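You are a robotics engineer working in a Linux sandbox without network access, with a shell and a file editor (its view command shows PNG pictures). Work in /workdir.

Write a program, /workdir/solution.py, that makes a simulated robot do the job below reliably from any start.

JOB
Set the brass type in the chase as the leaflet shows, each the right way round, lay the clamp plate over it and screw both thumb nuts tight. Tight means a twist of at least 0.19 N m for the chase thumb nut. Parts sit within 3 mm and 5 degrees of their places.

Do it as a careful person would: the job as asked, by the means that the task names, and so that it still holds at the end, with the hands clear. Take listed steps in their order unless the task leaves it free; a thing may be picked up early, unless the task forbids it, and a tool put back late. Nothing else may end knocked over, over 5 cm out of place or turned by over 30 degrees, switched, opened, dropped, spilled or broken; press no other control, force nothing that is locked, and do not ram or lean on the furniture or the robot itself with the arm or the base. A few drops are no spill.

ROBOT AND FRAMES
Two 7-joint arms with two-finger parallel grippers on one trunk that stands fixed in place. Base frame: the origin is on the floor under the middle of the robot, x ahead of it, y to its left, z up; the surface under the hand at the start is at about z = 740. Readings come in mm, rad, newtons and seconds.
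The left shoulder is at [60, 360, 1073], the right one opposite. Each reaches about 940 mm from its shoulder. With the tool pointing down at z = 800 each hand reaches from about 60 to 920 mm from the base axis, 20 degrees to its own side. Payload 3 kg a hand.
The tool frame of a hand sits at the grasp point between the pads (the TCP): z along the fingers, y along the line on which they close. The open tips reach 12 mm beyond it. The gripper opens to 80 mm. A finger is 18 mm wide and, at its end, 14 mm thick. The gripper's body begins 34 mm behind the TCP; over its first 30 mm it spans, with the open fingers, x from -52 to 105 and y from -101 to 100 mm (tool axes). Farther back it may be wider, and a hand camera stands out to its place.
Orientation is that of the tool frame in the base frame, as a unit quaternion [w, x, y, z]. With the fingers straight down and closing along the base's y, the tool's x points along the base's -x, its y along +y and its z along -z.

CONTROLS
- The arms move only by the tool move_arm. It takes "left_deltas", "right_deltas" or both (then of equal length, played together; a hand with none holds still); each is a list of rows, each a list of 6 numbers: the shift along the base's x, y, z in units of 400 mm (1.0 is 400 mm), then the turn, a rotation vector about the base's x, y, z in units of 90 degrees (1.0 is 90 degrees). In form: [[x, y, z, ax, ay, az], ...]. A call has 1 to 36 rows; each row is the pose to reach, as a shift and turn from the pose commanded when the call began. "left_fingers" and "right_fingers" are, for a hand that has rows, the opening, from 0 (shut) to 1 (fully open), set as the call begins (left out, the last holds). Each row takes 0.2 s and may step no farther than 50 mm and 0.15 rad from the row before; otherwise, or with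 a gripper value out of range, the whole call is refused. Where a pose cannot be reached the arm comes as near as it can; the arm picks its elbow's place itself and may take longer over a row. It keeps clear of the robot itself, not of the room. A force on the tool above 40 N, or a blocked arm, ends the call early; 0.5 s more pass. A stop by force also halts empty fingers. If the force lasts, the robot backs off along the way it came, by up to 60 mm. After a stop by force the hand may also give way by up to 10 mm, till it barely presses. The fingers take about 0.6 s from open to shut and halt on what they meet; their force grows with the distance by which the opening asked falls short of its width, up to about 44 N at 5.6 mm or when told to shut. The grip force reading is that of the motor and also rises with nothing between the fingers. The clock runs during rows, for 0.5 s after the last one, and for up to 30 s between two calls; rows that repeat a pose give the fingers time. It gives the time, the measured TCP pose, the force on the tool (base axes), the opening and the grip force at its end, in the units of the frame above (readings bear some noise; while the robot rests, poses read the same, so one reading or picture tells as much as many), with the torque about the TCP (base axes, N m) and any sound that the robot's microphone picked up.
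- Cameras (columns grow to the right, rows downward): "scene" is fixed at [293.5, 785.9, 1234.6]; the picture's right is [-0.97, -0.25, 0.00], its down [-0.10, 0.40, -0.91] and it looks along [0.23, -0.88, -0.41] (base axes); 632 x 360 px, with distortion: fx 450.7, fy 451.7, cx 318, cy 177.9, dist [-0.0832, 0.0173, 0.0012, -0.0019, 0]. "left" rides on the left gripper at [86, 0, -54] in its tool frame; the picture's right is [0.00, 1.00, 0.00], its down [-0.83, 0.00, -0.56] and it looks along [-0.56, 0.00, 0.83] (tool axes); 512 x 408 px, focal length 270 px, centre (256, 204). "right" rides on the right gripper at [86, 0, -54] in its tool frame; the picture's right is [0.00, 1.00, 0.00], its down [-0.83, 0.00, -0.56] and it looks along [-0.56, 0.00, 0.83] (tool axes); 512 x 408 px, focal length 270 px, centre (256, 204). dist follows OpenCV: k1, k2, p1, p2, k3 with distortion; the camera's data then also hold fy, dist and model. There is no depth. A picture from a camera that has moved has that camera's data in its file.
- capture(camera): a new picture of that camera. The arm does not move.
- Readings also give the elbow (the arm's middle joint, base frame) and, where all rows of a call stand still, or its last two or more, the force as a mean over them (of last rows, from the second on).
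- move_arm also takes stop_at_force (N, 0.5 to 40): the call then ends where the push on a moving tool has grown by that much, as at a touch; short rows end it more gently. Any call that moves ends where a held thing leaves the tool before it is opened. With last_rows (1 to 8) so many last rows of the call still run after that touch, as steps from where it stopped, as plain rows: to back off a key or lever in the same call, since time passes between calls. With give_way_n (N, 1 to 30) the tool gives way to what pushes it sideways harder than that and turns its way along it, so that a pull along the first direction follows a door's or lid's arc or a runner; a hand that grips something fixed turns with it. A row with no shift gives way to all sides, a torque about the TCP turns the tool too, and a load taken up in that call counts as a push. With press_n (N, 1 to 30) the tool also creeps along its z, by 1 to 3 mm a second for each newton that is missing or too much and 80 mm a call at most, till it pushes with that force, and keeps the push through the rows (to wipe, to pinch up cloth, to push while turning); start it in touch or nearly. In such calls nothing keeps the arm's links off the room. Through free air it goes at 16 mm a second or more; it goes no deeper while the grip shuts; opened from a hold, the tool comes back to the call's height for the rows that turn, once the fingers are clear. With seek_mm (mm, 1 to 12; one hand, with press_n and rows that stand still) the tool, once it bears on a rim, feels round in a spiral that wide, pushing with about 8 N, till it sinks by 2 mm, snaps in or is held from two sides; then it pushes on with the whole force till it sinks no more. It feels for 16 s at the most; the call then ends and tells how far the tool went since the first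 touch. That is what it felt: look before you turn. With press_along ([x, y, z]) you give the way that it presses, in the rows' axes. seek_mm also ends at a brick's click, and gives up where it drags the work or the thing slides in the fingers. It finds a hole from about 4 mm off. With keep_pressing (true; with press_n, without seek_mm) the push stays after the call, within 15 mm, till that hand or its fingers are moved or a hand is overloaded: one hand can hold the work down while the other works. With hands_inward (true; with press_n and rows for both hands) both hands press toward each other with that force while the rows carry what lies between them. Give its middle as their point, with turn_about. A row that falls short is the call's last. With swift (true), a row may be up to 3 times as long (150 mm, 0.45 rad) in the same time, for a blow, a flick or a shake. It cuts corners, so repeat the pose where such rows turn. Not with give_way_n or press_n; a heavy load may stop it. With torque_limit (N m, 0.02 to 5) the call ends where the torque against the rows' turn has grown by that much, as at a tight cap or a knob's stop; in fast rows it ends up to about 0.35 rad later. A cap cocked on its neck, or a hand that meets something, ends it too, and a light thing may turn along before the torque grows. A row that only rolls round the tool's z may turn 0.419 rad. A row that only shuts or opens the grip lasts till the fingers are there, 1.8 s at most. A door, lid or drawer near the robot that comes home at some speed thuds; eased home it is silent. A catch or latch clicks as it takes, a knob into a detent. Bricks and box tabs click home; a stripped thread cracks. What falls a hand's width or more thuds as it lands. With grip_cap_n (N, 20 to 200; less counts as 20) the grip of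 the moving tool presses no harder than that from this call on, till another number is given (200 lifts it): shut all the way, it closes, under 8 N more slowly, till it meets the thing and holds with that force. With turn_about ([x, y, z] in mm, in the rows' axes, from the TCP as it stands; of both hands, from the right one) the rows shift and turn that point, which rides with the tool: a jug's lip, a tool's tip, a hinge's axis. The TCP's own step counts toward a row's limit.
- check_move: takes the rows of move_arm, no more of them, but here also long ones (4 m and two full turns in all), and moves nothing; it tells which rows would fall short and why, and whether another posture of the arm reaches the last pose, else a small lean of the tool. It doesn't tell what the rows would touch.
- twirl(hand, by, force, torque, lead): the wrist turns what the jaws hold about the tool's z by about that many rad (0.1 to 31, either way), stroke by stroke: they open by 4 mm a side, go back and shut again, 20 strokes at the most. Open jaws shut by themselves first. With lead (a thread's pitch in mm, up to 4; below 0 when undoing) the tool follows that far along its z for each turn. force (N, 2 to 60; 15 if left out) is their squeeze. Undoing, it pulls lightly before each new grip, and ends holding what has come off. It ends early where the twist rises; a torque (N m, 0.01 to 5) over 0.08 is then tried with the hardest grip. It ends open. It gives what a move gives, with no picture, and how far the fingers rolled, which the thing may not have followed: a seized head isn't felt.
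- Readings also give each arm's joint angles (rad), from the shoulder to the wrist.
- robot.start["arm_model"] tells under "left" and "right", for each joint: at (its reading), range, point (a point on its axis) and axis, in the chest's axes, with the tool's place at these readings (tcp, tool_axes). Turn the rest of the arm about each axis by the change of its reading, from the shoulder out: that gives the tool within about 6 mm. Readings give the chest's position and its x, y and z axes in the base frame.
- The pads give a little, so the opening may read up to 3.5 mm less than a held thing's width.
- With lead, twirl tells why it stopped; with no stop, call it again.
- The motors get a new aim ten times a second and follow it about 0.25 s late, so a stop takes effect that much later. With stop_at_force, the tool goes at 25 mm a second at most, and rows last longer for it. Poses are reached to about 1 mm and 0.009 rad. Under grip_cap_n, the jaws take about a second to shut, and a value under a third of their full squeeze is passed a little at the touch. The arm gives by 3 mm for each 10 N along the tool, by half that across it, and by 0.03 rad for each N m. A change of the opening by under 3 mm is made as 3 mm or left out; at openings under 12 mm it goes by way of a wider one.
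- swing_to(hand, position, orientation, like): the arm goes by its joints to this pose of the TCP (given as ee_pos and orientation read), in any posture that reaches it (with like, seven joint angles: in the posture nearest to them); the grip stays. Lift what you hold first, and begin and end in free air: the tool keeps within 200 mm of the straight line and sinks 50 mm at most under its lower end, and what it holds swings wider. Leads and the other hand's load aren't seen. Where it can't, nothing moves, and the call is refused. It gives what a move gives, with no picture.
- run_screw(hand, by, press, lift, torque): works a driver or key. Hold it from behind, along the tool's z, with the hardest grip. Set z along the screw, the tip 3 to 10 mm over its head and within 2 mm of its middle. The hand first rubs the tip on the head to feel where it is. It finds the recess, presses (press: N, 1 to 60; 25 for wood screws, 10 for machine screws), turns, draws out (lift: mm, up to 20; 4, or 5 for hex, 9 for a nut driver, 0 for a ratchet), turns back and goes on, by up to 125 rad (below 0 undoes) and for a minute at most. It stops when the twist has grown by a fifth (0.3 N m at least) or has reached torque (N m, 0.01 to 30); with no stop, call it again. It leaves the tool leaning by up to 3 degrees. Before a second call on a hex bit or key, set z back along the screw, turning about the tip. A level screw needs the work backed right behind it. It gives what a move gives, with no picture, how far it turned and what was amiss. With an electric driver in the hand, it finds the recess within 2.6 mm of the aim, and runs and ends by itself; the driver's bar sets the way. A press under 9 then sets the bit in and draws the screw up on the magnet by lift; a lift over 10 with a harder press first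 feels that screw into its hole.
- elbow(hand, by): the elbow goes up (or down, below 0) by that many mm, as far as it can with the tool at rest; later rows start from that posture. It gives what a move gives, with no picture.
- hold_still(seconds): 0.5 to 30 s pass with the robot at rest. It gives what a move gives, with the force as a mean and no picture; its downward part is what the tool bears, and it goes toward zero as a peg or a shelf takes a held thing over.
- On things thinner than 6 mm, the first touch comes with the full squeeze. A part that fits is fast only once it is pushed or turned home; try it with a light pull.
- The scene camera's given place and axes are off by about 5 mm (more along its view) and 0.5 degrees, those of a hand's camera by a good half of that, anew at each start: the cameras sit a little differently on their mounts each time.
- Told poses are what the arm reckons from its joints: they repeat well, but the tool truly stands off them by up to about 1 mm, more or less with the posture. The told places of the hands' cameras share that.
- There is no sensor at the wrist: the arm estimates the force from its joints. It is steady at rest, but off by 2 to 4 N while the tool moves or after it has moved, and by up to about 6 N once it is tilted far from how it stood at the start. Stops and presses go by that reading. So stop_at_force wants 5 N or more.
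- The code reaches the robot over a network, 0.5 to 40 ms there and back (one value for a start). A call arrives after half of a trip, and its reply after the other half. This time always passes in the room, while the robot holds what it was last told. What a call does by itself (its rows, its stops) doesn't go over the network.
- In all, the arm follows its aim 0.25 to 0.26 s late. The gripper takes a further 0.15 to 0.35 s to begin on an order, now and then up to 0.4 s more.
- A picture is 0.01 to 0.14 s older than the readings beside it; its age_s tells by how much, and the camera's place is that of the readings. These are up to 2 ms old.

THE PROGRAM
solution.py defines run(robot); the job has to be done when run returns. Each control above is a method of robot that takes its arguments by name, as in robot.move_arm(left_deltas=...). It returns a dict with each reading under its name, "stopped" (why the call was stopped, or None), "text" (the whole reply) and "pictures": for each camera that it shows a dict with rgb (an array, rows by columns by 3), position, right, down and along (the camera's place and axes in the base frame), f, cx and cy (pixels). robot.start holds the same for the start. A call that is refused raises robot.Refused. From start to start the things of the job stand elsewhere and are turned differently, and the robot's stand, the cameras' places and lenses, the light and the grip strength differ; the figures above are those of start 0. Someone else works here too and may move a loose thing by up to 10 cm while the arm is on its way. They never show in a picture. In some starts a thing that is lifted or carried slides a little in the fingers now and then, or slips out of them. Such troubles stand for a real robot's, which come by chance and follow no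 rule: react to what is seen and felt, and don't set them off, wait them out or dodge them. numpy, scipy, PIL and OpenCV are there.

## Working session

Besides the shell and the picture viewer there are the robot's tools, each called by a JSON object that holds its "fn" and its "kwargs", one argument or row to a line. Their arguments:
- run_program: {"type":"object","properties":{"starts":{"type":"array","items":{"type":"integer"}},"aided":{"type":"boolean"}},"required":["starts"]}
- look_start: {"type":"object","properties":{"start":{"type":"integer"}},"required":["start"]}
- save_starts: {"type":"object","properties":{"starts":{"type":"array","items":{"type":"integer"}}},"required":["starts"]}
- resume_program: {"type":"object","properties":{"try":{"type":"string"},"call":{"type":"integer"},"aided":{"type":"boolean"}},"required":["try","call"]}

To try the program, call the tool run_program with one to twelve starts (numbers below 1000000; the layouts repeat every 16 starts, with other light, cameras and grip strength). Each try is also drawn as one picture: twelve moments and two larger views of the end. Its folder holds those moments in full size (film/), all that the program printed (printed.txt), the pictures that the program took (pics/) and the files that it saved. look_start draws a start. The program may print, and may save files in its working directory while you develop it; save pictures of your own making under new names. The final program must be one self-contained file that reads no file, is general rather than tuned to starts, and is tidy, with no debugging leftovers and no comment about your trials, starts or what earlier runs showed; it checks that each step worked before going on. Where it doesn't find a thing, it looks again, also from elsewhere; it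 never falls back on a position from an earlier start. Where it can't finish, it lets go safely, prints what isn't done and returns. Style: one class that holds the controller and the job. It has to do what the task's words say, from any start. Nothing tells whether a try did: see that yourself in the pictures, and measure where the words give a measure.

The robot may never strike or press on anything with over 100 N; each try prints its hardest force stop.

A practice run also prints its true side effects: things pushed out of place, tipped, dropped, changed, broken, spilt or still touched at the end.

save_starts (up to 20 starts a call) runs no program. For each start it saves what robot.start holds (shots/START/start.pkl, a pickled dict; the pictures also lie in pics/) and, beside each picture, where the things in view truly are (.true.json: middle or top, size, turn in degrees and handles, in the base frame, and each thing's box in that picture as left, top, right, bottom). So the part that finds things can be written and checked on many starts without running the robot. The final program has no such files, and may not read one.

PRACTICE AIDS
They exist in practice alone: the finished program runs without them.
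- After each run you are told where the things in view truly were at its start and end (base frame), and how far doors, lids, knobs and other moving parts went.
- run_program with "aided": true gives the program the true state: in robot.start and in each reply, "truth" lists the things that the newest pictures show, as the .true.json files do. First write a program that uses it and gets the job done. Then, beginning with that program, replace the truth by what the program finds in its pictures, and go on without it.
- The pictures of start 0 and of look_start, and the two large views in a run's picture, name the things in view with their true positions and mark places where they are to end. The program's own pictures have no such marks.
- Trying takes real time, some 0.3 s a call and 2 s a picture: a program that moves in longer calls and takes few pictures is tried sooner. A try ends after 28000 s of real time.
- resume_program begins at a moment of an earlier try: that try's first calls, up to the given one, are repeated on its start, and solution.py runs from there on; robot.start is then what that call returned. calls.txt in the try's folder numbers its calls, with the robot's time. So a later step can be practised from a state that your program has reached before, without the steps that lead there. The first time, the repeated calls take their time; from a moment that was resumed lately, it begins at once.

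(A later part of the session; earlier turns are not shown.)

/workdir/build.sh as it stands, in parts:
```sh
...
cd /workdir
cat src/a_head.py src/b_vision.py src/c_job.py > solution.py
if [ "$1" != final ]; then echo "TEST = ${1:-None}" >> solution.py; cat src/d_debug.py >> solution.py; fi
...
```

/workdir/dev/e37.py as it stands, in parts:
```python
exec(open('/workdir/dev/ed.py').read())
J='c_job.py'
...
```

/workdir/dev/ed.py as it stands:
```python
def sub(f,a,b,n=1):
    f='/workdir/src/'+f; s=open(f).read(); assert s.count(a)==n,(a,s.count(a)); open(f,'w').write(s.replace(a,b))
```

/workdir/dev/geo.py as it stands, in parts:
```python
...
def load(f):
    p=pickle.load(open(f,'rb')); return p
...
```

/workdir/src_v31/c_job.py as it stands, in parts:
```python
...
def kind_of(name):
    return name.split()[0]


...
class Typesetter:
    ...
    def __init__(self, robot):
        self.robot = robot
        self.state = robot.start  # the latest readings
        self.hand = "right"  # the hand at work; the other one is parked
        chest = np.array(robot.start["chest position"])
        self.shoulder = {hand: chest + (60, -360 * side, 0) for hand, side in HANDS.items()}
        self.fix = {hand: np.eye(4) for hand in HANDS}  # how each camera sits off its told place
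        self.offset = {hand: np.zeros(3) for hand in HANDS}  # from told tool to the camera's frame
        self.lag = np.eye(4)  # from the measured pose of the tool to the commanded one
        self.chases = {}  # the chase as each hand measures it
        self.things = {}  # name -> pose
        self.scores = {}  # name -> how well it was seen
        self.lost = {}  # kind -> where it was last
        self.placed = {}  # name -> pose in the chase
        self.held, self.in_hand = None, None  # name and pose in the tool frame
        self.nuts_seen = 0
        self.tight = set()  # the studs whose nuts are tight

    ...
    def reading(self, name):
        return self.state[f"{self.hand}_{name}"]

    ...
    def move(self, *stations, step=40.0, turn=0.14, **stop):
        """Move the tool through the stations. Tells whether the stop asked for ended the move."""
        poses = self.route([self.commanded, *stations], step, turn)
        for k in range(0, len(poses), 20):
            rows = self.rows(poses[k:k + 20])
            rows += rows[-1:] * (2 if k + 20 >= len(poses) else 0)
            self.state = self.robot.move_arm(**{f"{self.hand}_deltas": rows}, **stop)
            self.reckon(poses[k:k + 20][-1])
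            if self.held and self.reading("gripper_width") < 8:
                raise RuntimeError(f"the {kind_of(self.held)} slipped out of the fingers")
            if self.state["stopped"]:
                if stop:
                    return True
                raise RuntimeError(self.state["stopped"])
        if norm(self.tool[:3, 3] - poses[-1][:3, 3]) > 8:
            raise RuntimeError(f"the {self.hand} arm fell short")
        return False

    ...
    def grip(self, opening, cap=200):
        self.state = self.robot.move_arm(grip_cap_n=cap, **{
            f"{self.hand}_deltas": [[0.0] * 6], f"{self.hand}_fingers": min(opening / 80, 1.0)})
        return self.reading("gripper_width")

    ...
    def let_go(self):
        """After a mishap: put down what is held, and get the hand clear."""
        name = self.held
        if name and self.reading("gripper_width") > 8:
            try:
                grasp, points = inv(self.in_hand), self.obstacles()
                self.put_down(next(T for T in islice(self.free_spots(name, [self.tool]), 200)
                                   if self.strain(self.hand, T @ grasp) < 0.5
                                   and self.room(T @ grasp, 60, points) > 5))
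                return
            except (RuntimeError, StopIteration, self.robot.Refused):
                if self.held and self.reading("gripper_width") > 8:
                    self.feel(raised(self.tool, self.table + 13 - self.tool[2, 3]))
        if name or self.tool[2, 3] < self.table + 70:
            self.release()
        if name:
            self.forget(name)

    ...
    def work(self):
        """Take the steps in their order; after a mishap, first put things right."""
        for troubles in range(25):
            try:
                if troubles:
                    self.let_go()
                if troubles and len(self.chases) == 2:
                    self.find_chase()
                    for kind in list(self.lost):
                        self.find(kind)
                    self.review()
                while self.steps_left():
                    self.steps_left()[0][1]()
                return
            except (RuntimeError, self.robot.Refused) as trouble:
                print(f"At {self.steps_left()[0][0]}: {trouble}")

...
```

{"fn": "run_program", "kwargs": {
  "starts": [16,24,30,21],
  "aided": true
}}

```text
start 16: the program ran to its end; ended at 1119 s after 466 calls; force stops 0; side effects: none; picture: runs/032_start16/film.png
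truly, at the start (base frame, mm): sprig die middle [535.0, -47.0, 752.0], turned 94.0 degrees; letter t type middle [629.0, 252.0, 752.0], turned -142.0 degrees; letter e type middle [452.0, -150.0, 752.0], turned -65.0 degrees; letter a type middle [556.0, 36.0, 752.0], turned -107.0 degrees; tea character type middle [731.0, 218.0, 752.0], turned 114.0 degrees; clamp plate middle [760.0, -10.0, 761.0], turned -90.0 degrees; chase thumb nut middle [746.0, -208.0, 745.0], turned 60.0 degrees; chase thumb nut middle [749.0, -289.0, 745.0], turned 138.0 degrees; letter n type middle [600.0, -230.0, 752.0], turned -94.0 degrees; letter s type middle [600.0, 130.0, 752.0], turned -76.0 degrees; type chase middle [640.0, -50.0, 754.0], turned -90.0 degrees; leaflet middle [930.0, -171.0, 873.0], turned -95.0 degrees
truly, at the end (base frame, mm): sprig die middle [640.0, -91.0, 762.0], turned -90.0 degrees; letter t type middle [641.0, -68.0, 762.0], turned -90.0 degrees; letter e type middle [641.0, -50.0, 762.0], turned -90.0 degrees; letter a type middle [641.0, -31.0, 762.0], turned -90.0 degrees; tea character type middle [641.0, -9.0, 762.0], turned -91.0 degrees; clamp plate middle [641.0, -49.0, 759.0], turned -91.0 degrees; chase thumb nut middle [640.0, -127.0, 768.0], turned -145.0 degrees; letter n type middle [600.0, -230.0, 752.0], turned -94.0 degrees
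At the clamp plate: the plate slipped out of the fingers
The type is set, the plate is on, both nuts are tight.

start 24: the program ran to its end; ended at 1242 s after 476 calls; force stops 0; side effects: none; picture: runs/032_start24/film.png
truly, at the start (base frame, mm): sprig die middle [510.0, -51.0, 752.0], turned -145.0 degrees; letter t type middle [643.0, 361.0, 752.0], turned -139.0 degrees; letter e type middle [418.0, -202.0, 752.0], turned -116.0 degrees; letter a type middle [665.0, 251.0, 752.0], turned -46.0 degrees; tea character type middle [739.0, 220.0, 752.0], turned -70.0 degrees; clamp plate middle [710.0, 90.0, 761.0], turned -90.0 degrees; chase thumb nut middle [744.0, -236.0, 745.0], turned 44.0 degrees; chase thumb nut middle [595.0, -175.0, 745.0], turned 159.0 degrees; letter s type middle [550.0, 230.0, 752.0], turned -76.0 degrees; type chase middle [590.0, 50.0, 754.0], turned -90.0 degrees; letter n type middle [550.0, -130.0, 752.0], turned -94.0 degrees; leaflet middle [941.0, 17.0, 873.0], turned -100.0 degrees
truly, at the end (base frame, mm): sprig die middle [591.0, 9.0, 762.0], turned -90.0 degrees; letter t type middle [591.0, 32.0, 762.0], turned -90.0 degrees; letter e type middle [591.0, 50.0, 762.0], turned -90.0 degrees; letter a type middle [591.0, 69.0, 762.0], turned -90.0 degrees; tea character type middle [591.0, 92.0, 762.0], turned -90.0 degrees; clamp plate middle [591.0, 50.0, 759.0], turned -90.0 degrees; chase thumb nut middle [590.0, 128.0, 768.0], turned 98.0 degrees; chase thumb nut middle [591.0, -28.0, 768.0], turned -168.0 degrees; letter s type middle [550.0, 230.0, 752.0], turned -76.0 degrees; letter n type middle [550.0, -130.0, 752.0], turned -94.0 degrees
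At type E: the E slipped out of the fingers
At the clamp plate: the plate slipped out of the fingers
The type is set, the plate is on, both nuts are tight.

start 30: the program ran to its end; ended at 1275 s after 555 calls; force stops 0; side effects: none; picture: runs/032_start30/film.png
truly, at the start (base frame, mm): sprig die middle [607.0, 93.0, 752.0], turned -150.0 degrees; letter t type middle [666.0, 308.0, 752.0], turned -166.0 degrees; letter e type middle [553.0, -331.0, 752.0], turned -155.0 degrees; letter a type middle [717.0, 209.0, 752.0], turned 138.0 degrees; tea character type middle [665.0, 229.0, 752.0], turned 121.0 degrees; clamp plate middle [810.0, 40.0, 761.0], turned -90.0 degrees; chase thumb nut middle [827.0, -177.0, 745.0], turned -37.0 degrees; chase thumb nut middle [594.0, -145.0, 745.0], turned -134.0 degrees; letter s type middle [650.0, 180.0, 752.0], turned -76.0 degrees; letter n type middle [650.0, -180.0, 752.0], turned -94.0 degrees; type chase middle [690.0, 0.0, 754.0], turned -90.0 degrees
truly, at the end (base frame, mm): sprig die middle [689.0, -41.0, 762.0], turned -91.0 degrees; letter t type middle [689.0, -19.0, 762.0], turned -91.0 degrees; letter a type middle [690.0, 18.0, 762.0], turned -91.0 degrees; tea character type middle [690.0, 41.0, 762.0], turned -91.0 degrees; clamp plate middle [689.0, 0.0, 759.0], turned 89.0 degrees; chase thumb nut middle [689.0, -78.0, 768.0], turned 123.0 degrees; chase thumb nut middle [690.0, 78.0, 768.0], turned -166.0 degrees; letter s type middle [650.0, 180.0, 752.0], turned -76.0 degrees; letter n type middle [650.0, -180.0, 752.0], turned -94.0 degrees
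At the clamp plate: the plate slipped out of the fingers
At the clamp plate: stopped in row 11 (right hand): the held thing left the tool; the commanded pose is now the measured one
The type is set, the plate is on, both nuts are tight.

start 21: the program ran to its end; ended at 1143 s after 469 calls; force stops 0; side effects: none; picture: runs/032_start21/film.png
truly, at the start (base frame, mm): sprig die middle [783.0, -159.0, 752.0], turned 15.0 degrees; letter t type middle [512.0, 333.0, 752.0], turned 8.0 degrees; letter e type middle [486.0, -116.0, 752.0], turned -14.0 degrees; letter a type middle [780.0, 281.0, 752.0], turned 160.0 degrees; tea character type middle [671.0, 456.0, 752.0], turned 24.0 degrees; clamp plate middle [810.0, 140.0, 761.0], turned -90.0 degrees; chase thumb nut middle [868.0, 20.0, 745.0], turned -129.0 degrees; chase thumb nut middle [638.0, -239.0, 745.0], turned -35.0 degrees; letter s type middle [650.0, 280.0, 752.0], turned -76.0 degrees; letter n type middle [650.0, -80.0, 752.0], turned -94.0 degrees; type chase middle [690.0, 100.0, 754.0], turned -90.0 degrees
truly, at the end (base frame, mm): sprig die middle [691.0, 59.0, 762.0], turned -90.0 degrees; letter t type middle [691.0, 81.0, 762.0], turned -90.0 degrees; letter e type middle [691.0, 99.0, 762.0], turned -90.0 degrees; letter a type middle [691.0, 119.0, 762.0], turned -90.0 degrees; tea character type middle [691.0, 141.0, 762.0], turned -90.0 degrees; clamp plate middle [691.0, 100.0, 759.0], turned -90.0 degrees; chase thumb nut middle [691.0, 178.0, 768.0], turned -110.0 degrees; chase thumb nut middle [690.0, 22.0, 768.0], turned 7.0 degrees; letter s type middle [650.0, 280.0, 752.0], turned -76.0 degrees
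At type T: the T is not where it was
At the clamp plate: the plate slipped out of the fingers
The type is set, the plate is on, both nuts are tight.
```

```bash
cd /workdir && grep -v "fit view\|find_plate" runs/032_start30/log.txt | sed -n '/INJECTED/,/fit_nut/p' | cut -c1-200 | head -90; python3 - <<'E'
import pickle,glob
f=sorted(glob.glob('/workdir/runs/032_start30/v*.pkl'))[-1]
p=pickle.load(open(f,'rb')); 
for t in (p['truth'] or []): print(t)
E
```

```text
   INJECTED DROP plate 1 9
   !! lay_plate RuntimeError('the plate slipped out of the fingers') w 0.00
[282 c205 left] let_go
[282 c205 left] release
[285 c207 left] forget plate
[285 c207 left] find_chase
[285 c207 left] look_at [688.97, -0.07, 739.5] 240
[290 c211 left] search plate
[290 c211 left] look_at [713.13, 9.05, 752.48] 240
[292 c214 left] review
[301 c218 left] inspect sprig view60 [40.4, 0.0, 10.0, 0.0, 0.0, 0.0]
      -> True [41.6, 0.45, 10.0, 0.0, 0.0, -0.05]
[301 c218 left] inspect T view60 [17.95, 0.0, 10.0, 0.0, 0.0, 0.0]
      -> True [19.0, -0.07, 10.0, -0.0, 0.0, -0.42]
[301 c218 left] inspect E view60 [0.0, 0.0, 10.0, 0.0, 0.0, 0.0]
      -> True [0.64, 0.34, 10.0, -0.0, 0.0, -0.26]
[301 c218 left] inspect A view60 [-18.95, 0.0, 10.0, 0.0, 0.0, 0.0]
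      -> True [-18.73, 0.34, 10.0, -0.0, 0.0, -0.5]
[301 c218 left] inspect tea view60 [-41.4, 0.0, 10.0, 0.0, 0.0, 0.0]
      -> True [-41.69, 0.27, 10.0, -0.0, 0.0, -0.59]
[301 c218 left] lay_plate
[301 c218 left] forget plate
[301 c218 left] stand_up plate [763.05, 25.8, 750.16, -19.68, -19.57, 88.4]
[301 c218 left] berth plate {cost=-11.26 pitch=0 width=12.80 opening=18.50 tool=[0.0, -20.01, 9.71, -163.32, 0.0, 0.0] at=[777.08, 25.81, 767.42, 122.97, 122.86, 8.89]}
      -> berth [500.0, 1.44, 746.71, -0.0, 26.11, -178.1]
[308 c221 left] take plate [777.08, 25.81, 767.42, 122.97, 122.86, 8.89] 12.80
      -> w 12.80
   c227 move_arm stopped in row 8 (left hand): the force on the tool changed by as much as was asked; the commanded pose now lies on the row's line, as far along as the tool got (stopped in row 8 (lef
[319 c227 left] release
[322 c229 left] forget plate
[322 c229 left] search plate
[322 c229 left] look_at [500.16, 1.18, 752.82] 240
[325 c232 left] park
   c234 elbow None () (left hand out of reach, approached as far as the arm can: row 1)
[331 c235 right] pick plate {cost=3.50 plain=True width=48 opening=62.00 tool=[0.0, -0.0, 13.5, -180.0, 0.0, 0.0] spin=[0.0, 0.0, 0.0, 0.0, 0.0, 180.0]}
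[337 c240 right] take plate [501.78, 0.28, 755.12, 0.29, 179.97, 0.1] 48
      -> w 47.50
      in_hand [0.29, 0.11, 13.51] [-0.32, 0.08, 13.51, -179.89, -0.26, -0.21] w 47.50
   c246 move_arm stopped in row 11 (right hand): the held thing left the tool; the commanded pose is now the measured one (stopped in row 11 (right hand): the held thing left the tool; the commanded p
   !! lay_plate RuntimeError('stopped in row 11 (right hand): the held thing left the tool; the commanded pose is now the measured one') w 37.60
[346 c246 right] let_go
[346 c246 right] put_down [500.0, 0.0, 741.64, 0.0, 0.0, 0.0]
   !! put_down RuntimeError('the plate slipped out of the fingers') w 0.00
[350 c247 right] release
[353 c249 right] forget plate
[353 c249 right] find_chase
[353 c249 right] look_at [690.77, 0.46, 741.64] 240
[356 c252 right] search plate
[356 c252 right] look_at [500.19, -0.25, 754.6] 240
[376 c268 right] review
[382 c272 right] inspect sprig view71 [40.4, 0.0, 10.0, 0.0, 0.0, 0.0]
      -> True [41.51, 0.43, 10.0, -0.0, -0.0, 0.02]
[382 c272 right] inspect T view71 [17.95, 0.0, 10.0, 0.0, 0.0, 0.0]
      -> True [18.94, -0.13, 10.0, -0.0, -0.0, 0.08]
[382 c272 right] inspect E view71 [0.0, 0.0, 10.0, 0.0, 0.0, 0.0]
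      -> True [0.57, 0.28, 10.0, -0.0, -0.0, 0.2]
[382 c272 right] inspect A view71 [-18.95, 0.0, 10.0, 0.0, 0.0, 0.0]
      -> True [-18.75, 0.28, 10.0, -0.0, -0.0, -0.61]
[382 c272 right] inspect tea view71 [-41.4, 0.0, 10.0, 0.0, 0.0, 0.0]
      -> True [-41.68, 0.2, 10.0, 0.0, -0.0, -0.68]
[382 c272 right] lay_plate
[382 c273 right] pick plate {cost=6.29 plain=True width=48 opening=62.00 tool=[1.11, -0.0, 14.4, -179.56, 0.0, 12.56] spin=[0.0, 0.0, 0.0, 0.0, 0.0, 180.0]}
[391 c278 right] take plate [622.6, 4.39, 764.79, -91.24, 138.97, -0.28] 48
      -> w 47.50
      in_hand [1.41, 0.08, 15.09] [0.71, 0.08, 15.14, -179.54, -0.0, 12.62] w 47.50
      in_hand [1.44, 0.1, 15.1] [0.66, 0.12, 15.16, 179.49, -0.05, -12.47] w 47.50
[399 c285 right] bring [0.0, 0.15, 15.8, 0.0, 0.0, 0.0] 42.10 (step 5.00)
      -> False [0.32, 0.04, 42.07, -0.02, 0.24, -0.23] (1.40 0.30 -2.00)
      in_hand [1.44, 0.09, 15.1] [0.66, 0.11, 15.16, 179.49, -0.02, -12.47] w 47.50
[400 c287 right] bring [0.0, 0.15, 15.8, 0.0, 0.0, 0.0] 38.10
      -> False [-0.88, 0.27, 37.67, -0.03, 0.24, -0.24] (1.60 -0.70 -2.00)
[402 c288 right] bring [0.0, 0.15, 15.8, 0.0, 0.0, 0.0] 35.60
      -> False [-0.18, -0.13, 35.87, -0.03, 0.24, -0.24] (0.90 -0.40 -1.50)
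[403 c289 right] bring [0.0, 0.15, 15.8, 0.0, 0.0, 0.0] 13.80 (step 2.00)
   c290 move_arm stopped in row 13 (right hand): the force on the tool changed by as much as was asked; the commanded pose now lies on the row's line, as far along as the tool got (stopped in row 13 (
      -> True [-0.11, 0.75, 16.97, -0.11, 0.32, -0.24] (-0.10 0.20 0.30)
[406 c290 right] settle [0.0, 0.15, 15.8, 0.0, 0.0, 0.0]
[412 c292 right] bring [0.0, 0.15, 15.8, 0.0, 0.0, 0.0] 13.80 (step 2.00)
      -> False [-0.21, 0.29, 15.87, 0.06, 0.33, -0.17] (1.90 -0.40 4.20)
      -> None [-0.21, 0.29, 15.87, 0.06, 0.33, -0.17] (1.90 -0.40 4.20)
[413 c293 right] release
[417 c296 right] inspect plate view77 [0.0, 0.15, 15.8, 0.0, 0.0, 0.0]
      -> True [-0.2, -0.28, 16.45, -0.36, 0.09, -0.12]
[417 c296 right] fit_nut 78.00
{'name': 'sprig die', 'centre': [689.0, -41.0, 762.0], 'size': [26.0, 30.0, 23.0], 'yaw': -91.0, 'tilt': 0, 'foot_top_z': [750.0, 773.0]}
{'name': 'letter t type', 'centre': [689.0, -19.0, 762.0], 'size': [19.0, 30.0, 23.0], 'yaw': -91.0, 'tilt': 0, 'foot_top_z': [750.0, 773.0]}
{'name': 'letter e type', 'centre': [690.0, -1.0, 762.0], 'size': [17.0, 30.0, 23.0], 'yaw': -90.0, 'tilt': 0, 'foot_top_z': [750.0, 773.0]}
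{'name': 'letter a type', 'centre': [690.0, 18.0, 762.0], 'size': [21.0, 30.0, 23.0], 'yaw': -91.0, 'tilt': 0, 'foot_top_z': [750.0, 773.0]}
{'name': 'tea character type', 'centre': [690.0, 41.0, 762.0], 'size': [24.0, 30.0, 23.0], 'yaw': -91.0, 'tilt': 0, 'foot_top_z': [750.0, 773.0]}
{'name': 'clamp plate', 'centre': [689.0, 0.0, 759.0], 'size': [192.0, 48.0, 6.0], 'yaw': 89.0, 'tilt': 0, 'foot_top_z': [756.0, 762.0]}
{'name': 'chase thumb nut', 'centre': [689.0, -78.0, 768.0], 'size': [26.0, 26.0, 11.0], 'yaw': 123.0, 'tilt': 0, 'foot_top_z': [762.0, 773.0]}
{'name': 'chase thumb nut', 'centre': [690.0, 78.0, 768.0], 'size': [26.0, 26.0, 11.0], 'yaw': -166.0, 'tilt': 0, 'foot_top_z': [762.0, 773.0]}
{'name': 'type chase', 'centre': [689.0, 0.0, 754.0], 'size': [220.0, 90.0, 29.0], 'yaw': -91.0, 'tilt': 0, 'foot_top_z': [740.0, 769.0]}
{'name': 'letter s type', 'centre': [650.0, 180.0, 752.0], 'size': [15.0, 30.0, 23.0], 'yaw': -76.0, 'tilt': 0, 'foot_top_z': [740.0, 763.0]}
{'name': 'letter n type', 'centre': [650.0, -180.0, 752.0], 'size': [22.0, 30.0, 23.0], 'yaw': -94.0, 'tilt': 0, 'foot_top_z': [740.0, 763.0]}
{'name': 'leaflet', 'centre': [1029.0, -88.0, 873.0], 'size': [420.0, 193.0, 265.0], 'yaw': -102.0, 'tilt': 0, 'foot_top_z': [740.0, 1005.0]}
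```

View /workdir/runs/032_start30/film.png

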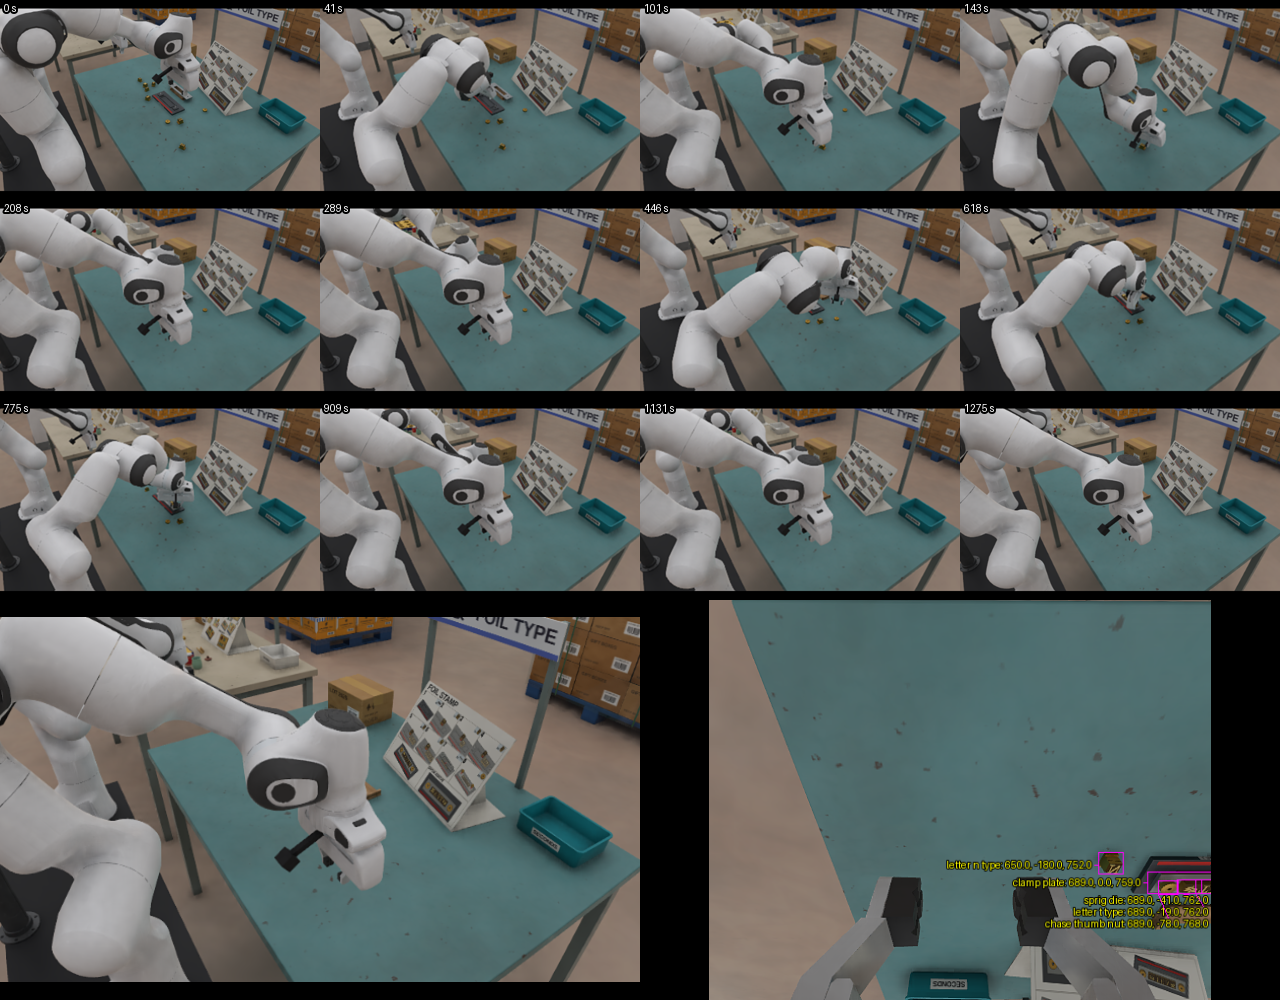

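```bash
cd /workdir && python3 - <<'E'
exec(open('/workdir/dev/ed.py').read())
sub('c_job.py','''            if self.held and self.reading("gripper_width") < 8:
                raise RuntimeError(f"the {kind_of(self.held)} slipped out of the fingers")
''','''            if self.held and "left the tool" in (self.state["stopped"] or ""):
                self.grip(0)  # the fingers may still be closing
            if self.held and self.reading("gripper_width") < 8:
                raise RuntimeError(f"the {kind_of(self.held)} slipped out of the fingers")
''')
E
./build.sh "{'tumble':['sprig','E','nut','A'],'on':0.5,'seed':5}"
```

```text
1650 solution.py
```

{"fn": "run_program", "kwargs": {
  "starts": [1,3,6,11,13],
  "aided": true
}}

```text
start 1: the program ran to its end; ended at 472 s after 288 calls; force stops 0; side effects: none; picture: runs/033_start1/film.png
truly, at the start (base frame, mm): sprig die middle [587.0, -245.0, 752.0], turned -54.0 degrees; letter t type middle [540.0, 386.0, 752.0], turned -71.0 degrees; letter e type middle [338.0, -56.0, 752.0], turned 95.0 degrees; letter a type middle [616.0, 259.0, 752.0], turned 53.0 degrees; tea character type middle [744.0, 397.0, 752.0], turned 116.0 degrees; clamp plate middle [710.0, 140.0, 761.0], turned -90.0 degrees; chase thumb nut middle [619.0, -52.0, 745.0], turned 160.0 degrees; chase thumb nut middle [616.0, -117.0, 745.0], turned -127.0 degrees; letter n type middle [550.0, -80.0, 752.0], turned -94.0 degrees; letter s type middle [550.0, 280.0, 752.0], turned -76.0 degrees; type chase middle [590.0, 100.0, 754.0], turned -90.0 degrees
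truly, at the end (base frame, mm): sprig die middle [518.0, -217.0, 752.0], turned -54.0 degrees; letter t type middle [540.0, 386.0, 752.0], turned -71.0 degrees; letter e type middle [471.0, 64.0, 752.0], turned -92.0 degrees; letter a type middle [438.0, 269.0, 752.0], turned -60.0 degrees; tea character type middle [744.0, 397.0, 752.0], turned 116.0 degrees; clamp plate middle [710.0, 140.0, 761.0], turned -90.0 degrees; chase thumb nut middle [619.0, -52.0, 745.0], turned 160.0 degrees; chase thumb nut middle [471.0, 209.0, 745.0], turned -95.0 degrees; letter s type middle [550.0, 280.0, 752.0], turned -76.0 degrees; type chase middle [590.0, 100.0, 754.0], turned -90.0 degrees; letter n type middle [550.0, -80.0, 752.0], turned -94.0 degrees
tumble setup the sprig is not where it was
sprig recovered
E recovered
nut recovered
A recovered

start 3: the program ran to its end; ended at 585 s after 373 calls; force stops 0; side effects: none; picture: runs/033_start3/film.png
truly, at the start (base frame, mm): sprig die middle [764.0, -101.0, 752.0], turned -56.0 degrees; letter t type middle [627.0, 433.0, 752.0], turned -156.0 degrees; letter e type middle [515.0, -55.0, 752.0], turned -26.0 degrees; letter a type middle [752.0, 331.0, 752.0], turned -68.0 degrees; tea character type middle [640.0, 369.0, 752.0], turned -178.0 degrees; clamp plate middle [760.0, 140.0, 761.0], turned -90.0 degrees; chase thumb nut middle [737.0, 22.0, 745.0], turned 92.0 degrees; chase thumb nut middle [552.0, -107.0, 745.0], turned 163.0 degrees; letter s type middle [600.0, 280.0, 752.0], turned -76.0 degrees; letter n type middle [600.0, -80.0, 752.0], turned -94.0 degrees; type chase middle [640.0, 100.0, 754.0], turned -90.0 degrees; leaflet middle [916.0, 145.0, 873.0],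 turned -95.0 degrees
truly, at the end (base frame, mm): sprig die middle [529.0, 148.0, 752.0], turned -30.0 degrees; letter t type middle [627.0, 433.0, 752.0], turned -156.0 degrees; letter e type middle [502.0, -59.0, 752.0], turned 35.0 degrees; letter a type middle [498.0, 59.0, 752.0], turned -150.0 degrees; tea character type middle [640.0, 369.0, 752.0], turned -178.0 degrees; clamp plate middle [760.0, 140.0, 761.0], turned -90.0 degrees; chase thumb nut middle [737.0, 22.0, 745.0], turned 92.0 degrees; chase thumb nut middle [530.0, -4.0, 745.0], turned -13.0 degrees; type chase middle [640.0, 100.0, 754.0], turned -90.0 degrees; letter n type middle [600.0, -80.0, 752.0], turned -94.0 degrees; letter s type middle [600.0, 280.0, 752.0], turned -76.0 degrees; leaflet middle [916.0, 145.0, 873.0], turned -95.0 degrees
sprig recovered
E recovered
nut recovered
A recovered

start 6: the program ran to its end; ended at 704 s after 436 calls; force stops 0; side effects: none; picture: runs/033_start6/film.png
truly, at the start (base frame, mm): sprig die middle [557.0, 16.0, 752.0], turned -67.0 degrees; letter t type middle [571.0, 295.0, 752.0], turned -135.0 degrees; letter e type middle [468.0, -235.0, 752.0], turned 86.0 degrees; letter a type middle [747.0, 220.0, 752.0], turned 76.0 degrees; tea character type middle [646.0, 202.0, 752.0], turned -3.0 degrees; clamp plate middle [760.0, 90.0, 761.0], turned -90.0 degrees; chase thumb nut middle [732.0, -125.0, 745.0], turned -121.0 degrees; chase thumb nut middle [668.0, -117.0, 745.0], turned 167.0 degrees; letter s type middle [600.0, 230.0, 752.0], turned -76.0 degrees; letter n type middle [600.0, -130.0, 752.0], turned -94.0 degrees; type chase middle [640.0, 50.0, 754.0], turned -90.0 degrees
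truly, at the end (base frame, mm): sprig die middle [557.0, 17.0, 752.0], turned -64.0 degrees; letter t type middle [571.0, 295.0, 752.0], turned -135.0 degrees; letter e type middle [529.0, -90.0, 752.0], turned 121.0 degrees; letter a type middle [472.0, 121.0, 752.0], turned 121.0 degrees; tea character type middle [646.0, 202.0, 752.0], turned -3.0 degrees; clamp plate middle [760.0, 90.0, 761.0], turned -90.0 degrees; chase thumb nut middle [732.0, -125.0, 745.0], turned -121.0 degrees; chase thumb nut middle [500.0, 60.0, 745.0], turned -110.0 degrees; letter s type middle [600.0, 230.0, 752.0], turned -76.0 degrees; type chase middle [640.0, 50.0, 754.0], turned -90.0 degrees; letter n type middle [600.0, -130.0, 752.0], turned -94.0 degrees
tumble setup the sprig slipped out of the fingers
sprig recovered
E recovered
nut recovered
A the A slipped out of the fingers
A the A slipped out of the fingers
A the A slipped out of the fingers
A recovered

start 11: the program ran to its end; ended at 350 s after 222 calls; force stops 0; side effects: none; picture: runs/033_start11/film.png
truly, at the start (base frame, mm): sprig die middle [666.0, -83.0, 752.0], turned -14.0 degrees; letter t type middle [493.0, 296.0, 752.0], turned -26.0 degrees; letter e type middle [497.0, -210.0, 752.0], turned 112.0 degrees; letter a type middle [643.0, 260.0, 752.0], turned -71.0 degrees; tea character type middle [575.0, 302.0, 752.0], turned -2.0 degrees; clamp plate middle [710.0, 90.0, 761.0], turned -90.0 degrees; chase thumb nut middle [767.0, -64.0, 745.0], turned 140.0 degrees; chase thumb nut middle [611.0, -144.0, 745.0], turned 60.0 degrees; letter n type middle [550.0, -130.0, 752.0], turned -94.0 degrees; letter s type middle [550.0, 230.0, 752.0], turned -76.0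 degrees; type chase middle [590.0, 50.0, 754.0], turned -90.0 degrees; leaflet middle [931.0, 18.0, 873.0], turned -98.0 degrees
truly, at the end (base frame, mm): sprig die middle [469.0, 120.0, 752.0], turned -124.0 degrees; letter t type middle [493.0, 296.0, 752.0], turned -26.0 degrees; letter e type middle [458.0, -198.0, 752.0], turned -114.0 degrees; letter a type middle [651.0, 304.0, 752.0], turned 151.0 degrees; tea character type middle [575.0, 302.0, 752.0], turned -2.0 degrees; clamp plate middle [708.0, 89.0, 761.0], turned -92.0 degrees; chase thumb nut middle [767.0, -64.0, 745.0], turned 140.0 degrees; chase thumb nut middle [646.0, -222.0, 745.0], turned 134.0 degrees; letter s type middle [550.0, 230.0, 752.0], turned -76.0 degrees; type chase middle [590.0, 50.0, 754.0], turned -90.0 degrees; leaflet middle [931.0, 18.0, 873.0], turned -98.0 degrees; letter n type middle [550.0, -130.0, 752.0], turned -94.0 degrees; parts carton middle [1020.0, 520.0, 800.0], turned -87.0 degrees
sprig recovered
E recovered
nut recovered
A recovered

start 13: the program ran to its end; ended at 537 s after 342 calls; force stops 0; side effects: none; picture: runs/033_start13/film.png
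truly, at the start (base frame, mm): sprig die middle [475.0, 31.0, 752.0], turned -23.0 degrees; letter t type middle [408.0, 217.0, 752.0], turned 51.0 degrees; letter e type middle [503.0, -228.0, 752.0], turned -6.0 degrees; letter a type middle [707.0, 164.0, 752.0], turned 93.0 degrees; tea character type middle [685.0, 307.0, 752.0], turned 72.0 degrees; clamp plate middle [710.0, 40.0, 761.0], turned -90.0 degrees; chase thumb nut middle [735.0, -152.0, 745.0], turned -167.0 degrees; chase thumb nut middle [687.0, -229.0, 745.0], turned -66.0 degrees; letter s type middle [550.0, 180.0, 752.0], turned -76.0 degrees; letter n type middle [550.0, -180.0, 752.0], turned -94.0 degrees; type chase middle [590.0, 0.0, 754.0], turned -90.0 degrees; leaflet middle [911.0, -105.0, 873.0], turned -76.0 degrees
truly, at the end (base frame, mm): sprig die middle [470.0, 1.0, 752.0], turned -90.0 degrees; letter t type middle [408.0, 217.0, 752.0], turned 51.0 degrees; letter e type middle [470.0, 120.0, 752.0], turned 91.0 degrees; letter a type middle [650.0, 241.0, 752.0], turned -1.0 degrees; tea character type middle [685.0, 307.0, 752.0], turned 72.0 degrees; clamp plate middle [710.0, 40.0, 761.0], turned -90.0 degrees; chase thumb nut middle [735.0, -152.0, 745.0], turned -167.0 degrees; chase thumb nut middle [621.0, -206.0, 745.0], turned -124.0 degrees; letter s type middle [550.0, 180.0, 752.0], turned -76.0 degrees; type chase middle [590.0, 0.0, 754.0], turned -90.0 degrees; letter n type middle [550.0, -180.0, 752.0], turned -94.0 degrees; leaflet middle [911.0, -105.0, 873.0], turned -76.0 degrees; parts carton middle [1020.0, 470.0, 800.0], turned -87.0 degrees
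sprig recovered
E recovered
nut recovered
A recovered
```

```bash
cd /workdir && python3 - <<'E'
exec(open('/workdir/dev/ed.py').read())
sub('c_job.py','''        self.robot = robot
''','''        self.robot = robot
        self.mishaps = (RuntimeError, ValueError, robot.Refused)  # after these, the job goes on
''')
sub('c_job.py','except (RuntimeError, StopIteration, self.robot.Refused):','except (StopIteration, *self.mishaps):')
sub('c_job.py','except (RuntimeError, self.robot.Refused) as trouble:','except self.mishaps as trouble:',2)
E
./build.sh final && rm -rf src_v34 && cp -r src src_v34 && awk 'length>106{print FILENAME": "FNR": "length}' solution.py; grep -n "^class \|^def run\|open(\|pickle\|truth\|TEST\|print(" solution.py; grep -n -i "start [0-9]\|trial\|debug\|earlier" solution.py; python3 -m pyflakes solution.py 2>&1 | head; tail -50 solution.py
```

```text
1526 solution.py
689:class Typesetter:
1508:                print(f"At {self.steps_left()[0][0]}: {trouble}")
1514:            print(trouble)
1520:            print(trouble)
1522:        print(f"Not done: {left}" if left else "The type is set, the plate is on, both nuts are tight.")
1525:def run(robot):
python3.13: No module named pyflakes
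                    key=lambda T: abs(self.wrist(self.hand, self.chase @ nut @ T)[1]))
        start = self.chase @ nut @ flat(yaw=STROKE) @ grasp
        if not 31 < self.reading("gripper_width") < 42:
            self.grip(39)
        if norm(start[:3, 3] - self.tool[:3, 3]) > 8:
            self.travel(raised(start, 20))
        self.move(start)

    def steps_left(self):
        steps = [("the survey of the table", len(self.chases) == 2, self.survey)]
        steps += [(f"type {kind}", kind in self.placed, partial(self.set_type, kind)) for kind in ROW]
        steps += [("the clamp plate", "plate" in self.placed, self.lay_plate)]
        steps += [(f"the {side} nut", stud in self.tight, partial(self.fit_nut, stud))
                  for side, stud in (("right", STUD), ("left", -STUD))]
        return [(title, step) for title, done, step in steps if not done]

    def work(self):
        """Take the steps in their order; after a mishap, first put things right."""
        for troubles in range(25):
            try:
                if troubles:
                    self.let_go()
                if troubles and len(self.chases) == 2:
                    self.find_chase()
                    for kind in list(self.lost):
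                        self.find(kind)
                    self.review()
                while self.steps_left():
                    self.steps_left()[0][1]()
                return
            except self.mishaps as trouble:
                print(f"At {self.steps_left()[0][0]}: {trouble}")

    def run(self):
        try:
            self.work()
        except LookupError as trouble:
            print(trouble)
        try:
            if self.steps_left():
                self.let_go()
            self.park()
        except self.mishaps as trouble:
            print(trouble)
        left = ", ".join(title for title, _ in self.steps_left())
        print(f"Not done: {left}" if left else "The type is set, the plate is on, both nuts are tight.")


def run(robot):
    Typesetter(robot).run()
```

{"fn": "run_program", "kwargs": {
  "starts": [100,101,102,103,104,105,106,107]
}}

```text
start 100: the program ran to its end; ended at 1147 s after 500 calls; force stops 0; side effects: none; picture: runs/034_start100/film.png
truly, at the start (base frame, mm): sprig die middle [520.0, 110.0, 752.0], turned -118.0 degrees; letter t type middle [652.0, 452.0, 752.0], turned -104.0 degrees; letter e type middle [439.0, -28.0, 752.0], turned 152.0 degrees; letter a type middle [695.0, 318.0, 752.0], turned -76.0 degrees; tea character type middle [683.0, 391.0, 752.0], turned -1.0 degrees; clamp plate middle [760.0, 140.0, 761.0], turned -90.0 degrees; chase thumb nut middle [753.0, 12.0, 745.0], turned 22.0 degrees; chase thumb nut middle [708.0, -143.0, 745.0], turned 94.0 degrees; letter s type middle [600.0, 280.0, 752.0], turned -76.0 degrees; letter n type middle [600.0, -80.0, 752.0], turned -94.0 degrees; type chase middle [640.0, 100.0, 754.0], turned -90.0 degrees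; leaflet middle [949.0, 123.0, 873.0], turned -84.0 degrees
truly, at the end (base frame, mm): sprig die middle [640.0, 59.0, 762.0], turned -90.0 degrees; letter t type middle [640.0, 81.0, 762.0], turned -90.0 degrees; letter e type middle [640.0, 99.0, 762.0], turned -90.0 degrees; letter a type middle [640.0, 118.0, 762.0], turned -90.0 degrees; tea character type middle [640.0, 141.0, 762.0], turned -90.0 degrees; clamp plate middle [641.0, 100.0, 759.0], turned -90.0 degrees; chase thumb nut middle [640.0, 178.0, 768.0], turned 22.0 degrees; chase thumb nut middle [640.0, 22.0, 768.0], turned 141.0 degrees; letter s type middle [600.0, 280.0, 752.0], turned -76.0 degrees
At type sprig: the sprig is not where it was
At type T: the T slipped out of the fingers
At type E: the E slipped out of the fingers
At the clamp plate: the plate slipped out of the fingers
The type is set, the plate is on, both nuts are tight.

start 101: the program ran to its end; ended at 1039 s after 401 calls; force stops 0; side effects: none; picture: runs/034_start101/film.png
truly, at the start (base frame, mm): sprig die middle [783.0, -159.0, 752.0], turned 15.0 degrees; letter e type middle [486.0, -116.0, 752.0], turned -14.0 degrees; letter a type middle [780.0, 281.0, 752.0], turned 160.0 degrees; tea character type middle [671.0, 456.0, 752.0], turned 24.0 degrees; clamp plate middle [810.0, 140.0, 761.0], turned -90.0 degrees; chase thumb nut middle [868.0, 20.0, 745.0], turned -129.0 degrees; chase thumb nut middle [638.0, -239.0, 745.0], turned -35.0 degrees; letter s type middle [650.0, 280.0, 752.0], turned -76.0 degrees; type chase middle [690.0, 100.0, 754.0], turned -90.0 degrees; letter n type middle [650.0, -80.0, 752.0], turned -94.0 degrees
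truly, at the end (base frame, mm): sprig die middle [690.0, 59.0, 762.0], turned -90.0 degrees; letter t type middle [691.0, 82.0, 762.0], turned -90.0 degrees; letter e type middle [691.0, 100.0, 762.0], turned -90.0 degrees; letter a type middle [690.0, 119.0, 762.0], turned -90.0 degrees; tea character type middle [691.0, 142.0, 762.0], turned -90.0 degrees; clamp plate middle [691.0, 100.0, 759.0], turned -90.0 degrees; chase thumb nut middle [690.0, 178.0, 768.0], turned -110.0 degrees; chase thumb nut middle [690.0, 22.0, 768.0], turned 8.0 degrees; letter s type middle [650.0, 280.0, 752.0], turned -76.0 degrees
The type is set, the plate is on, both nuts are tight.

start 102: the program ran to its end; ended at 1382 s after 661 calls; force stops 0; side effects: none; picture: runs/034_start102/film.png
truly, at the start (base frame, mm): sprig die middle [557.0, 16.0, 752.0], turned -67.0 degrees; letter t type middle [571.0, 295.0, 752.0], turned -135.0 degrees; letter e type middle [468.0, -235.0, 752.0], turned 86.0 degrees; letter a type middle [747.0, 220.0, 752.0], turned 76.0 degrees; tea character type middle [646.0, 202.0, 752.0], turned -3.0 degrees; clamp plate middle [760.0, 90.0, 761.0], turned -90.0 degrees; chase thumb nut middle [732.0, -125.0, 745.0], turned -121.0 degrees; chase thumb nut middle [668.0, -117.0, 745.0], turned 167.0 degrees; letter s type middle [600.0, 230.0, 752.0], turned -76.0 degrees; letter n type middle [600.0, -130.0, 752.0], turned -94.0 degrees; type chase middle [640.0, 50.0, 754.0], turned -90.0 degrees; leaflet middle [980.0, 37.0, 873.0], turned -103.0 degrees
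truly, at the end (base frame, mm): sprig die middle [640.0, 9.0, 762.0], turned -90.0 degrees; letter t type middle [640.0, 31.0, 762.0], turned -90.0 degrees; letter e type middle [640.0, 49.0, 762.0], turned -90.0 degrees; letter a type middle [641.0, 68.0, 762.0], turned -90.0 degrees; tea character type middle [641.0, 91.0, 762.0], turned -90.0 degrees; clamp plate middle [641.0, 49.0, 759.0], turned -90.0 degrees; chase thumb nut middle [640.0, 128.0, 768.0], turned -34.0 degrees; chase thumb nut middle [640.0, -28.0, 768.0], turned -144.0 degrees; letter s type middle [600.0, 230.0, 752.0], turned -76.0 degrees; letter n type middle [600.0, -130.0, 752.0], turned -94.0 degrees
At type T: the T slipped out of the fingers
At type T: the fingers missed the T
At type T: the T slipped out of the fingers
At type E: the E slipped out of the fingers
At the left nut: the nut slipped out of the fingers
The type is set, the plate is on, both nuts are tight.

start 103: the program ran to its end; ended at 1029 s after 390 calls; force stops 0; side effects: none; picture: runs/034_start103/film.png
truly, at the start (base frame, mm): sprig die middle [706.0, -135.0, 752.0], turned -15.0 degrees; letter t type middle [467.0, 211.0, 752.0], turned -19.0 degrees; letter e type middle [605.0, -100.0, 752.0], turned 17.0 degrees; letter a type middle [618.0, 201.0, 752.0], turned 61.0 degrees; tea character type middle [577.0, 319.0, 752.0], turned 167.0 degrees; clamp plate middle [710.0, 90.0, 761.0], turned -90.0 degrees; chase thumb nut middle [719.0, -50.0, 745.0], turned 132.0 degrees; chase thumb nut middle [634.0, -202.0, 745.0], turned 82.0 degrees; letter s type middle [550.0, 230.0, 752.0], turned -76.0 degrees; letter n type middle [550.0, -130.0, 752.0], turned -94.0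 degrees; type chase middle [590.0, 50.0, 754.0], turned -90.0 degrees; leaflet middle [902.0, 110.0, 873.0], turned -84.0 degrees
truly, at the end (base frame, mm): sprig die middle [590.0, 9.0, 762.0], turned -90.0 degrees; letter t type middle [590.0, 32.0, 762.0], turned -90.0 degrees; letter e type middle [590.0, 50.0, 762.0], turned -90.0 degrees; letter a type middle [590.0, 69.0, 762.0], turned -90.0 degrees; tea character type middle [590.0, 91.0, 762.0], turned -90.0 degrees; clamp plate middle [590.0, 50.0, 759.0], turned -90.0 degrees; chase thumb nut middle [590.0, 128.0, 768.0], turned 171.0 degrees; chase thumb nut middle [589.0, -28.0, 768.0], turned 117.0 degrees; letter s type middle [550.0, 230.0, 752.0], turned -76.0 degrees; letter n type middle [550.0, -130.0, 752.0], turned -94.0 degrees
The type is set, the plate is on, both nuts are tight.

start 104: the program ran to its end; ended at 1120 s after 406 calls; force stops 0; side effects: none; picture: runs/034_start104/film.png
truly, at the start (base frame, mm): sprig die middle [510.0, -51.0, 752.0], turned -145.0 degrees; letter t type middle [643.0, 361.0, 752.0], turned -139.0 degrees; letter e type middle [418.0, -202.0, 752.0], turned -116.0 degrees; letter a type middle [665.0, 251.0, 752.0], turned -46.0 degrees; tea character type middle [739.0, 220.0, 752.0], turned -70.0 degrees; clamp plate middle [710.0, 90.0, 761.0], turned -90.0 degrees; chase thumb nut middle [744.0, -236.0, 745.0], turned 44.0 degrees; chase thumb nut middle [595.0, -175.0, 745.0], turned 159.0 degrees; letter n type middle [550.0, -130.0, 752.0], turned -94.0 degrees; letter s type middle [550.0, 230.0, 752.0], turned -76.0 degrees; type chase middle [590.0, 50.0, 754.0], turned -90.0 degrees; leaflet middle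 [941.0, 17.0, 873.0], turned -100.0 degrees
truly, at the end (base frame, mm): sprig die middle [590.0, 9.0, 762.0], turned -90.0 degrees; letter t type middle [591.0, 31.0, 762.0], turned -90.0 degrees; letter e type middle [591.0, 50.0, 762.0], turned -90.0 degrees; letter a type middle [591.0, 69.0, 762.0], turned -90.0 degrees; tea character type middle [591.0, 91.0, 762.0], turned -90.0 degrees; clamp plate middle [591.0, 49.0, 759.0], turned -90.0 degrees; chase thumb nut middle [590.0, 128.0, 768.0], turned 99.0 degrees; chase thumb nut middle [590.0, -28.0, 768.0], turned -154.0 degrees; letter s type middle [550.0, 230.0, 752.0], turned -76.0 degrees; letter n type middle [550.0, -130.0, 752.0], turned -94.0 degrees
The type is set, the plate is on, both nuts are tight.

start 105: the program ran to its end; ended at 1074 s after 402 calls; force stops 0; side effects: none; picture: runs/034_start105/film.png
truly, at the start (base frame, mm): sprig die middle [710.0, -236.0, 752.0], turned 171.0 degrees; letter t type middle [500.0, 225.0, 752.0], turned -124.0 degrees; letter e type middle [484.0, -128.0, 752.0], turned -81.0 degrees; letter a type middle [693.0, 220.0, 752.0], turned 21.0 degrees; tea character type middle [669.0, 318.0, 752.0], turned 166.0 degrees; clamp plate middle [710.0, 90.0, 761.0], turned -90.0 degrees; chase thumb nut middle [724.0, -79.0, 745.0], turned -52.0 degrees; chase thumb nut middle [640.0, -181.0, 745.0], turned -24.0 degrees; letter s type middle [550.0, 230.0, 752.0], turned -76.0 degrees; letter n type middle [550.0, -130.0, 752.0], turned -94.0 degrees; type chase middle [590.0, 50.0, 754.0], turned -90.0 degrees; leaflet middle [926.0, 37.0, 873.0], turned -87.0 degrees
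truly, at the end (base frame, mm): sprig die middle [590.0, 8.0, 762.0], turned -90.0 degrees; letter t type middle [590.0, 31.0, 762.0], turned -90.0 degrees; letter e type middle [590.0, 49.0, 762.0], turned -90.0 degrees; letter a type middle [590.0, 68.0, 762.0], turned -90.0 degrees; tea character type middle [590.0, 91.0, 762.0], turned -90.0 degrees; clamp plate middle [590.0, 50.0, 759.0], turned -90.0 degrees; chase thumb nut middle [590.0, 128.0, 768.0], turned -13.0 degrees; chase thumb nut middle [589.0, -28.0, 768.0], turned 29.0 degrees; letter s type middle [550.0, 230.0, 752.0], turned -76.0 degrees; letter n type middle [550.0, -130.0, 752.0], turned -94.0 degrees
The type is set, the plate is on, both nuts are tight.

start 106: the program ran to its end; ended at 1130 s after 463 calls; force stops 0; side effects: none; picture: runs/034_start106/film.png
truly, at the start (base frame, mm): sprig die middle [468.0, 30.0, 752.0], turned 140.0 degrees; letter t type middle [479.0, 211.0, 752.0], turned -57.0 degrees; letter e type middle [613.0, -147.0, 752.0], turned 171.0 degrees; letter a type middle [698.0, 246.0, 752.0], turned 121.0 degrees; tea character type middle [623.0, 248.0, 752.0], turned 52.0 degrees; clamp plate middle [710.0, 90.0, 761.0], turned -90.0 degrees; chase thumb nut middle [684.0, -216.0, 745.0], turned -26.0 degrees; chase thumb nut middle [753.0, -170.0, 745.0], turned 78.0 degrees; letter n type middle [550.0, -130.0, 752.0], turned -94.0 degrees; letter s type middle [550.0, 230.0, 752.0], turned -76.0 degrees; leaflet middle [912.0, 157.0, 873.0], turned -97.0 degrees; type chase middle [590.0, 50.0, 754.0], turned -90.0 degrees
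truly, at the end (base frame, mm): sprig die middle [591.0, 9.0, 762.0], turned -90.0 degrees; letter t type middle [591.0, 32.0, 762.0], turned -90.0 degrees; letter e type middle [591.0, 50.0, 762.0], turned -90.0 degrees; letter a type middle [591.0, 69.0, 762.0], turned -90.0 degrees; tea character type middle [590.0, 91.0, 762.0], turned -90.0 degrees; clamp plate middle [590.0, 50.0, 759.0], turned -90.0 degrees; chase thumb nut middle [590.0, -28.0, 768.0], turned 25.0 degrees; chase thumb nut middle [590.0, 128.0, 768.0], turned 126.0 degrees; letter s type middle [550.0, 230.0, 752.0], turned -76.0 degrees; letter n type middle [550.0, -130.0, 752.0], turned -94.0 degrees
At type tea: the tea slipped out of the fingers
The type is set, the plate is on, both nuts are tight.

start 107: the program ran to its end; ended at 1023 s after 392 calls; force stops 0; side effects: none; picture: runs/034_start107/film.png
truly, at the start (base frame, mm): sprig die middle [666.0, -83.0, 752.0], turned -14.0 degrees; letter t type middle [493.0, 296.0, 752.0], turned -26.0 degrees; letter e type middle [497.0, -210.0, 752.0], turned 112.0 degrees; letter a type middle [643.0, 260.0, 752.0], turned -71.0 degrees; tea character type middle [575.0, 302.0, 752.0], turned -2.0 degrees; clamp plate middle [710.0, 90.0, 761.0], turned -90.0 degrees; chase thumb nut middle [767.0, -64.0, 745.0], turned 140.0 degrees; chase thumb nut middle [611.0, -144.0, 745.0], turned 60.0 degrees; letter s type middle [550.0, 230.0, 752.0], turned -76.0 degrees; letter n type middle [550.0, -130.0, 752.0], turned -94.0 degrees; type chase middle [590.0, 50.0, 754.0], turned -90.0 degrees
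truly, at the end (base frame, mm): sprig die middle [591.0, 9.0, 762.0], turned -90.0 degrees; letter t type middle [590.0, 32.0, 762.0], turned -90.0 degrees; letter e type middle [591.0, 50.0, 762.0], turned -90.0 degrees; letter a type middle [591.0, 69.0, 762.0], turned -90.0 degrees; tea character type middle [591.0, 91.0, 762.0], turned -90.0 degrees; clamp plate middle [590.0, 50.0, 759.0], turned -90.0 degrees; chase thumb nut middle [590.0, 128.0, 768.0], turned -117.0 degrees; chase thumb nut middle [590.0, -28.0, 768.0], turned 128.0 degrees; letter s type middle [550.0, 230.0, 752.0], turned -76.0 degrees; letter n type middle [550.0, -130.0, 752.0], turned -94.0 degrees
The type is set, the plate is on, both nuts are tight.
```

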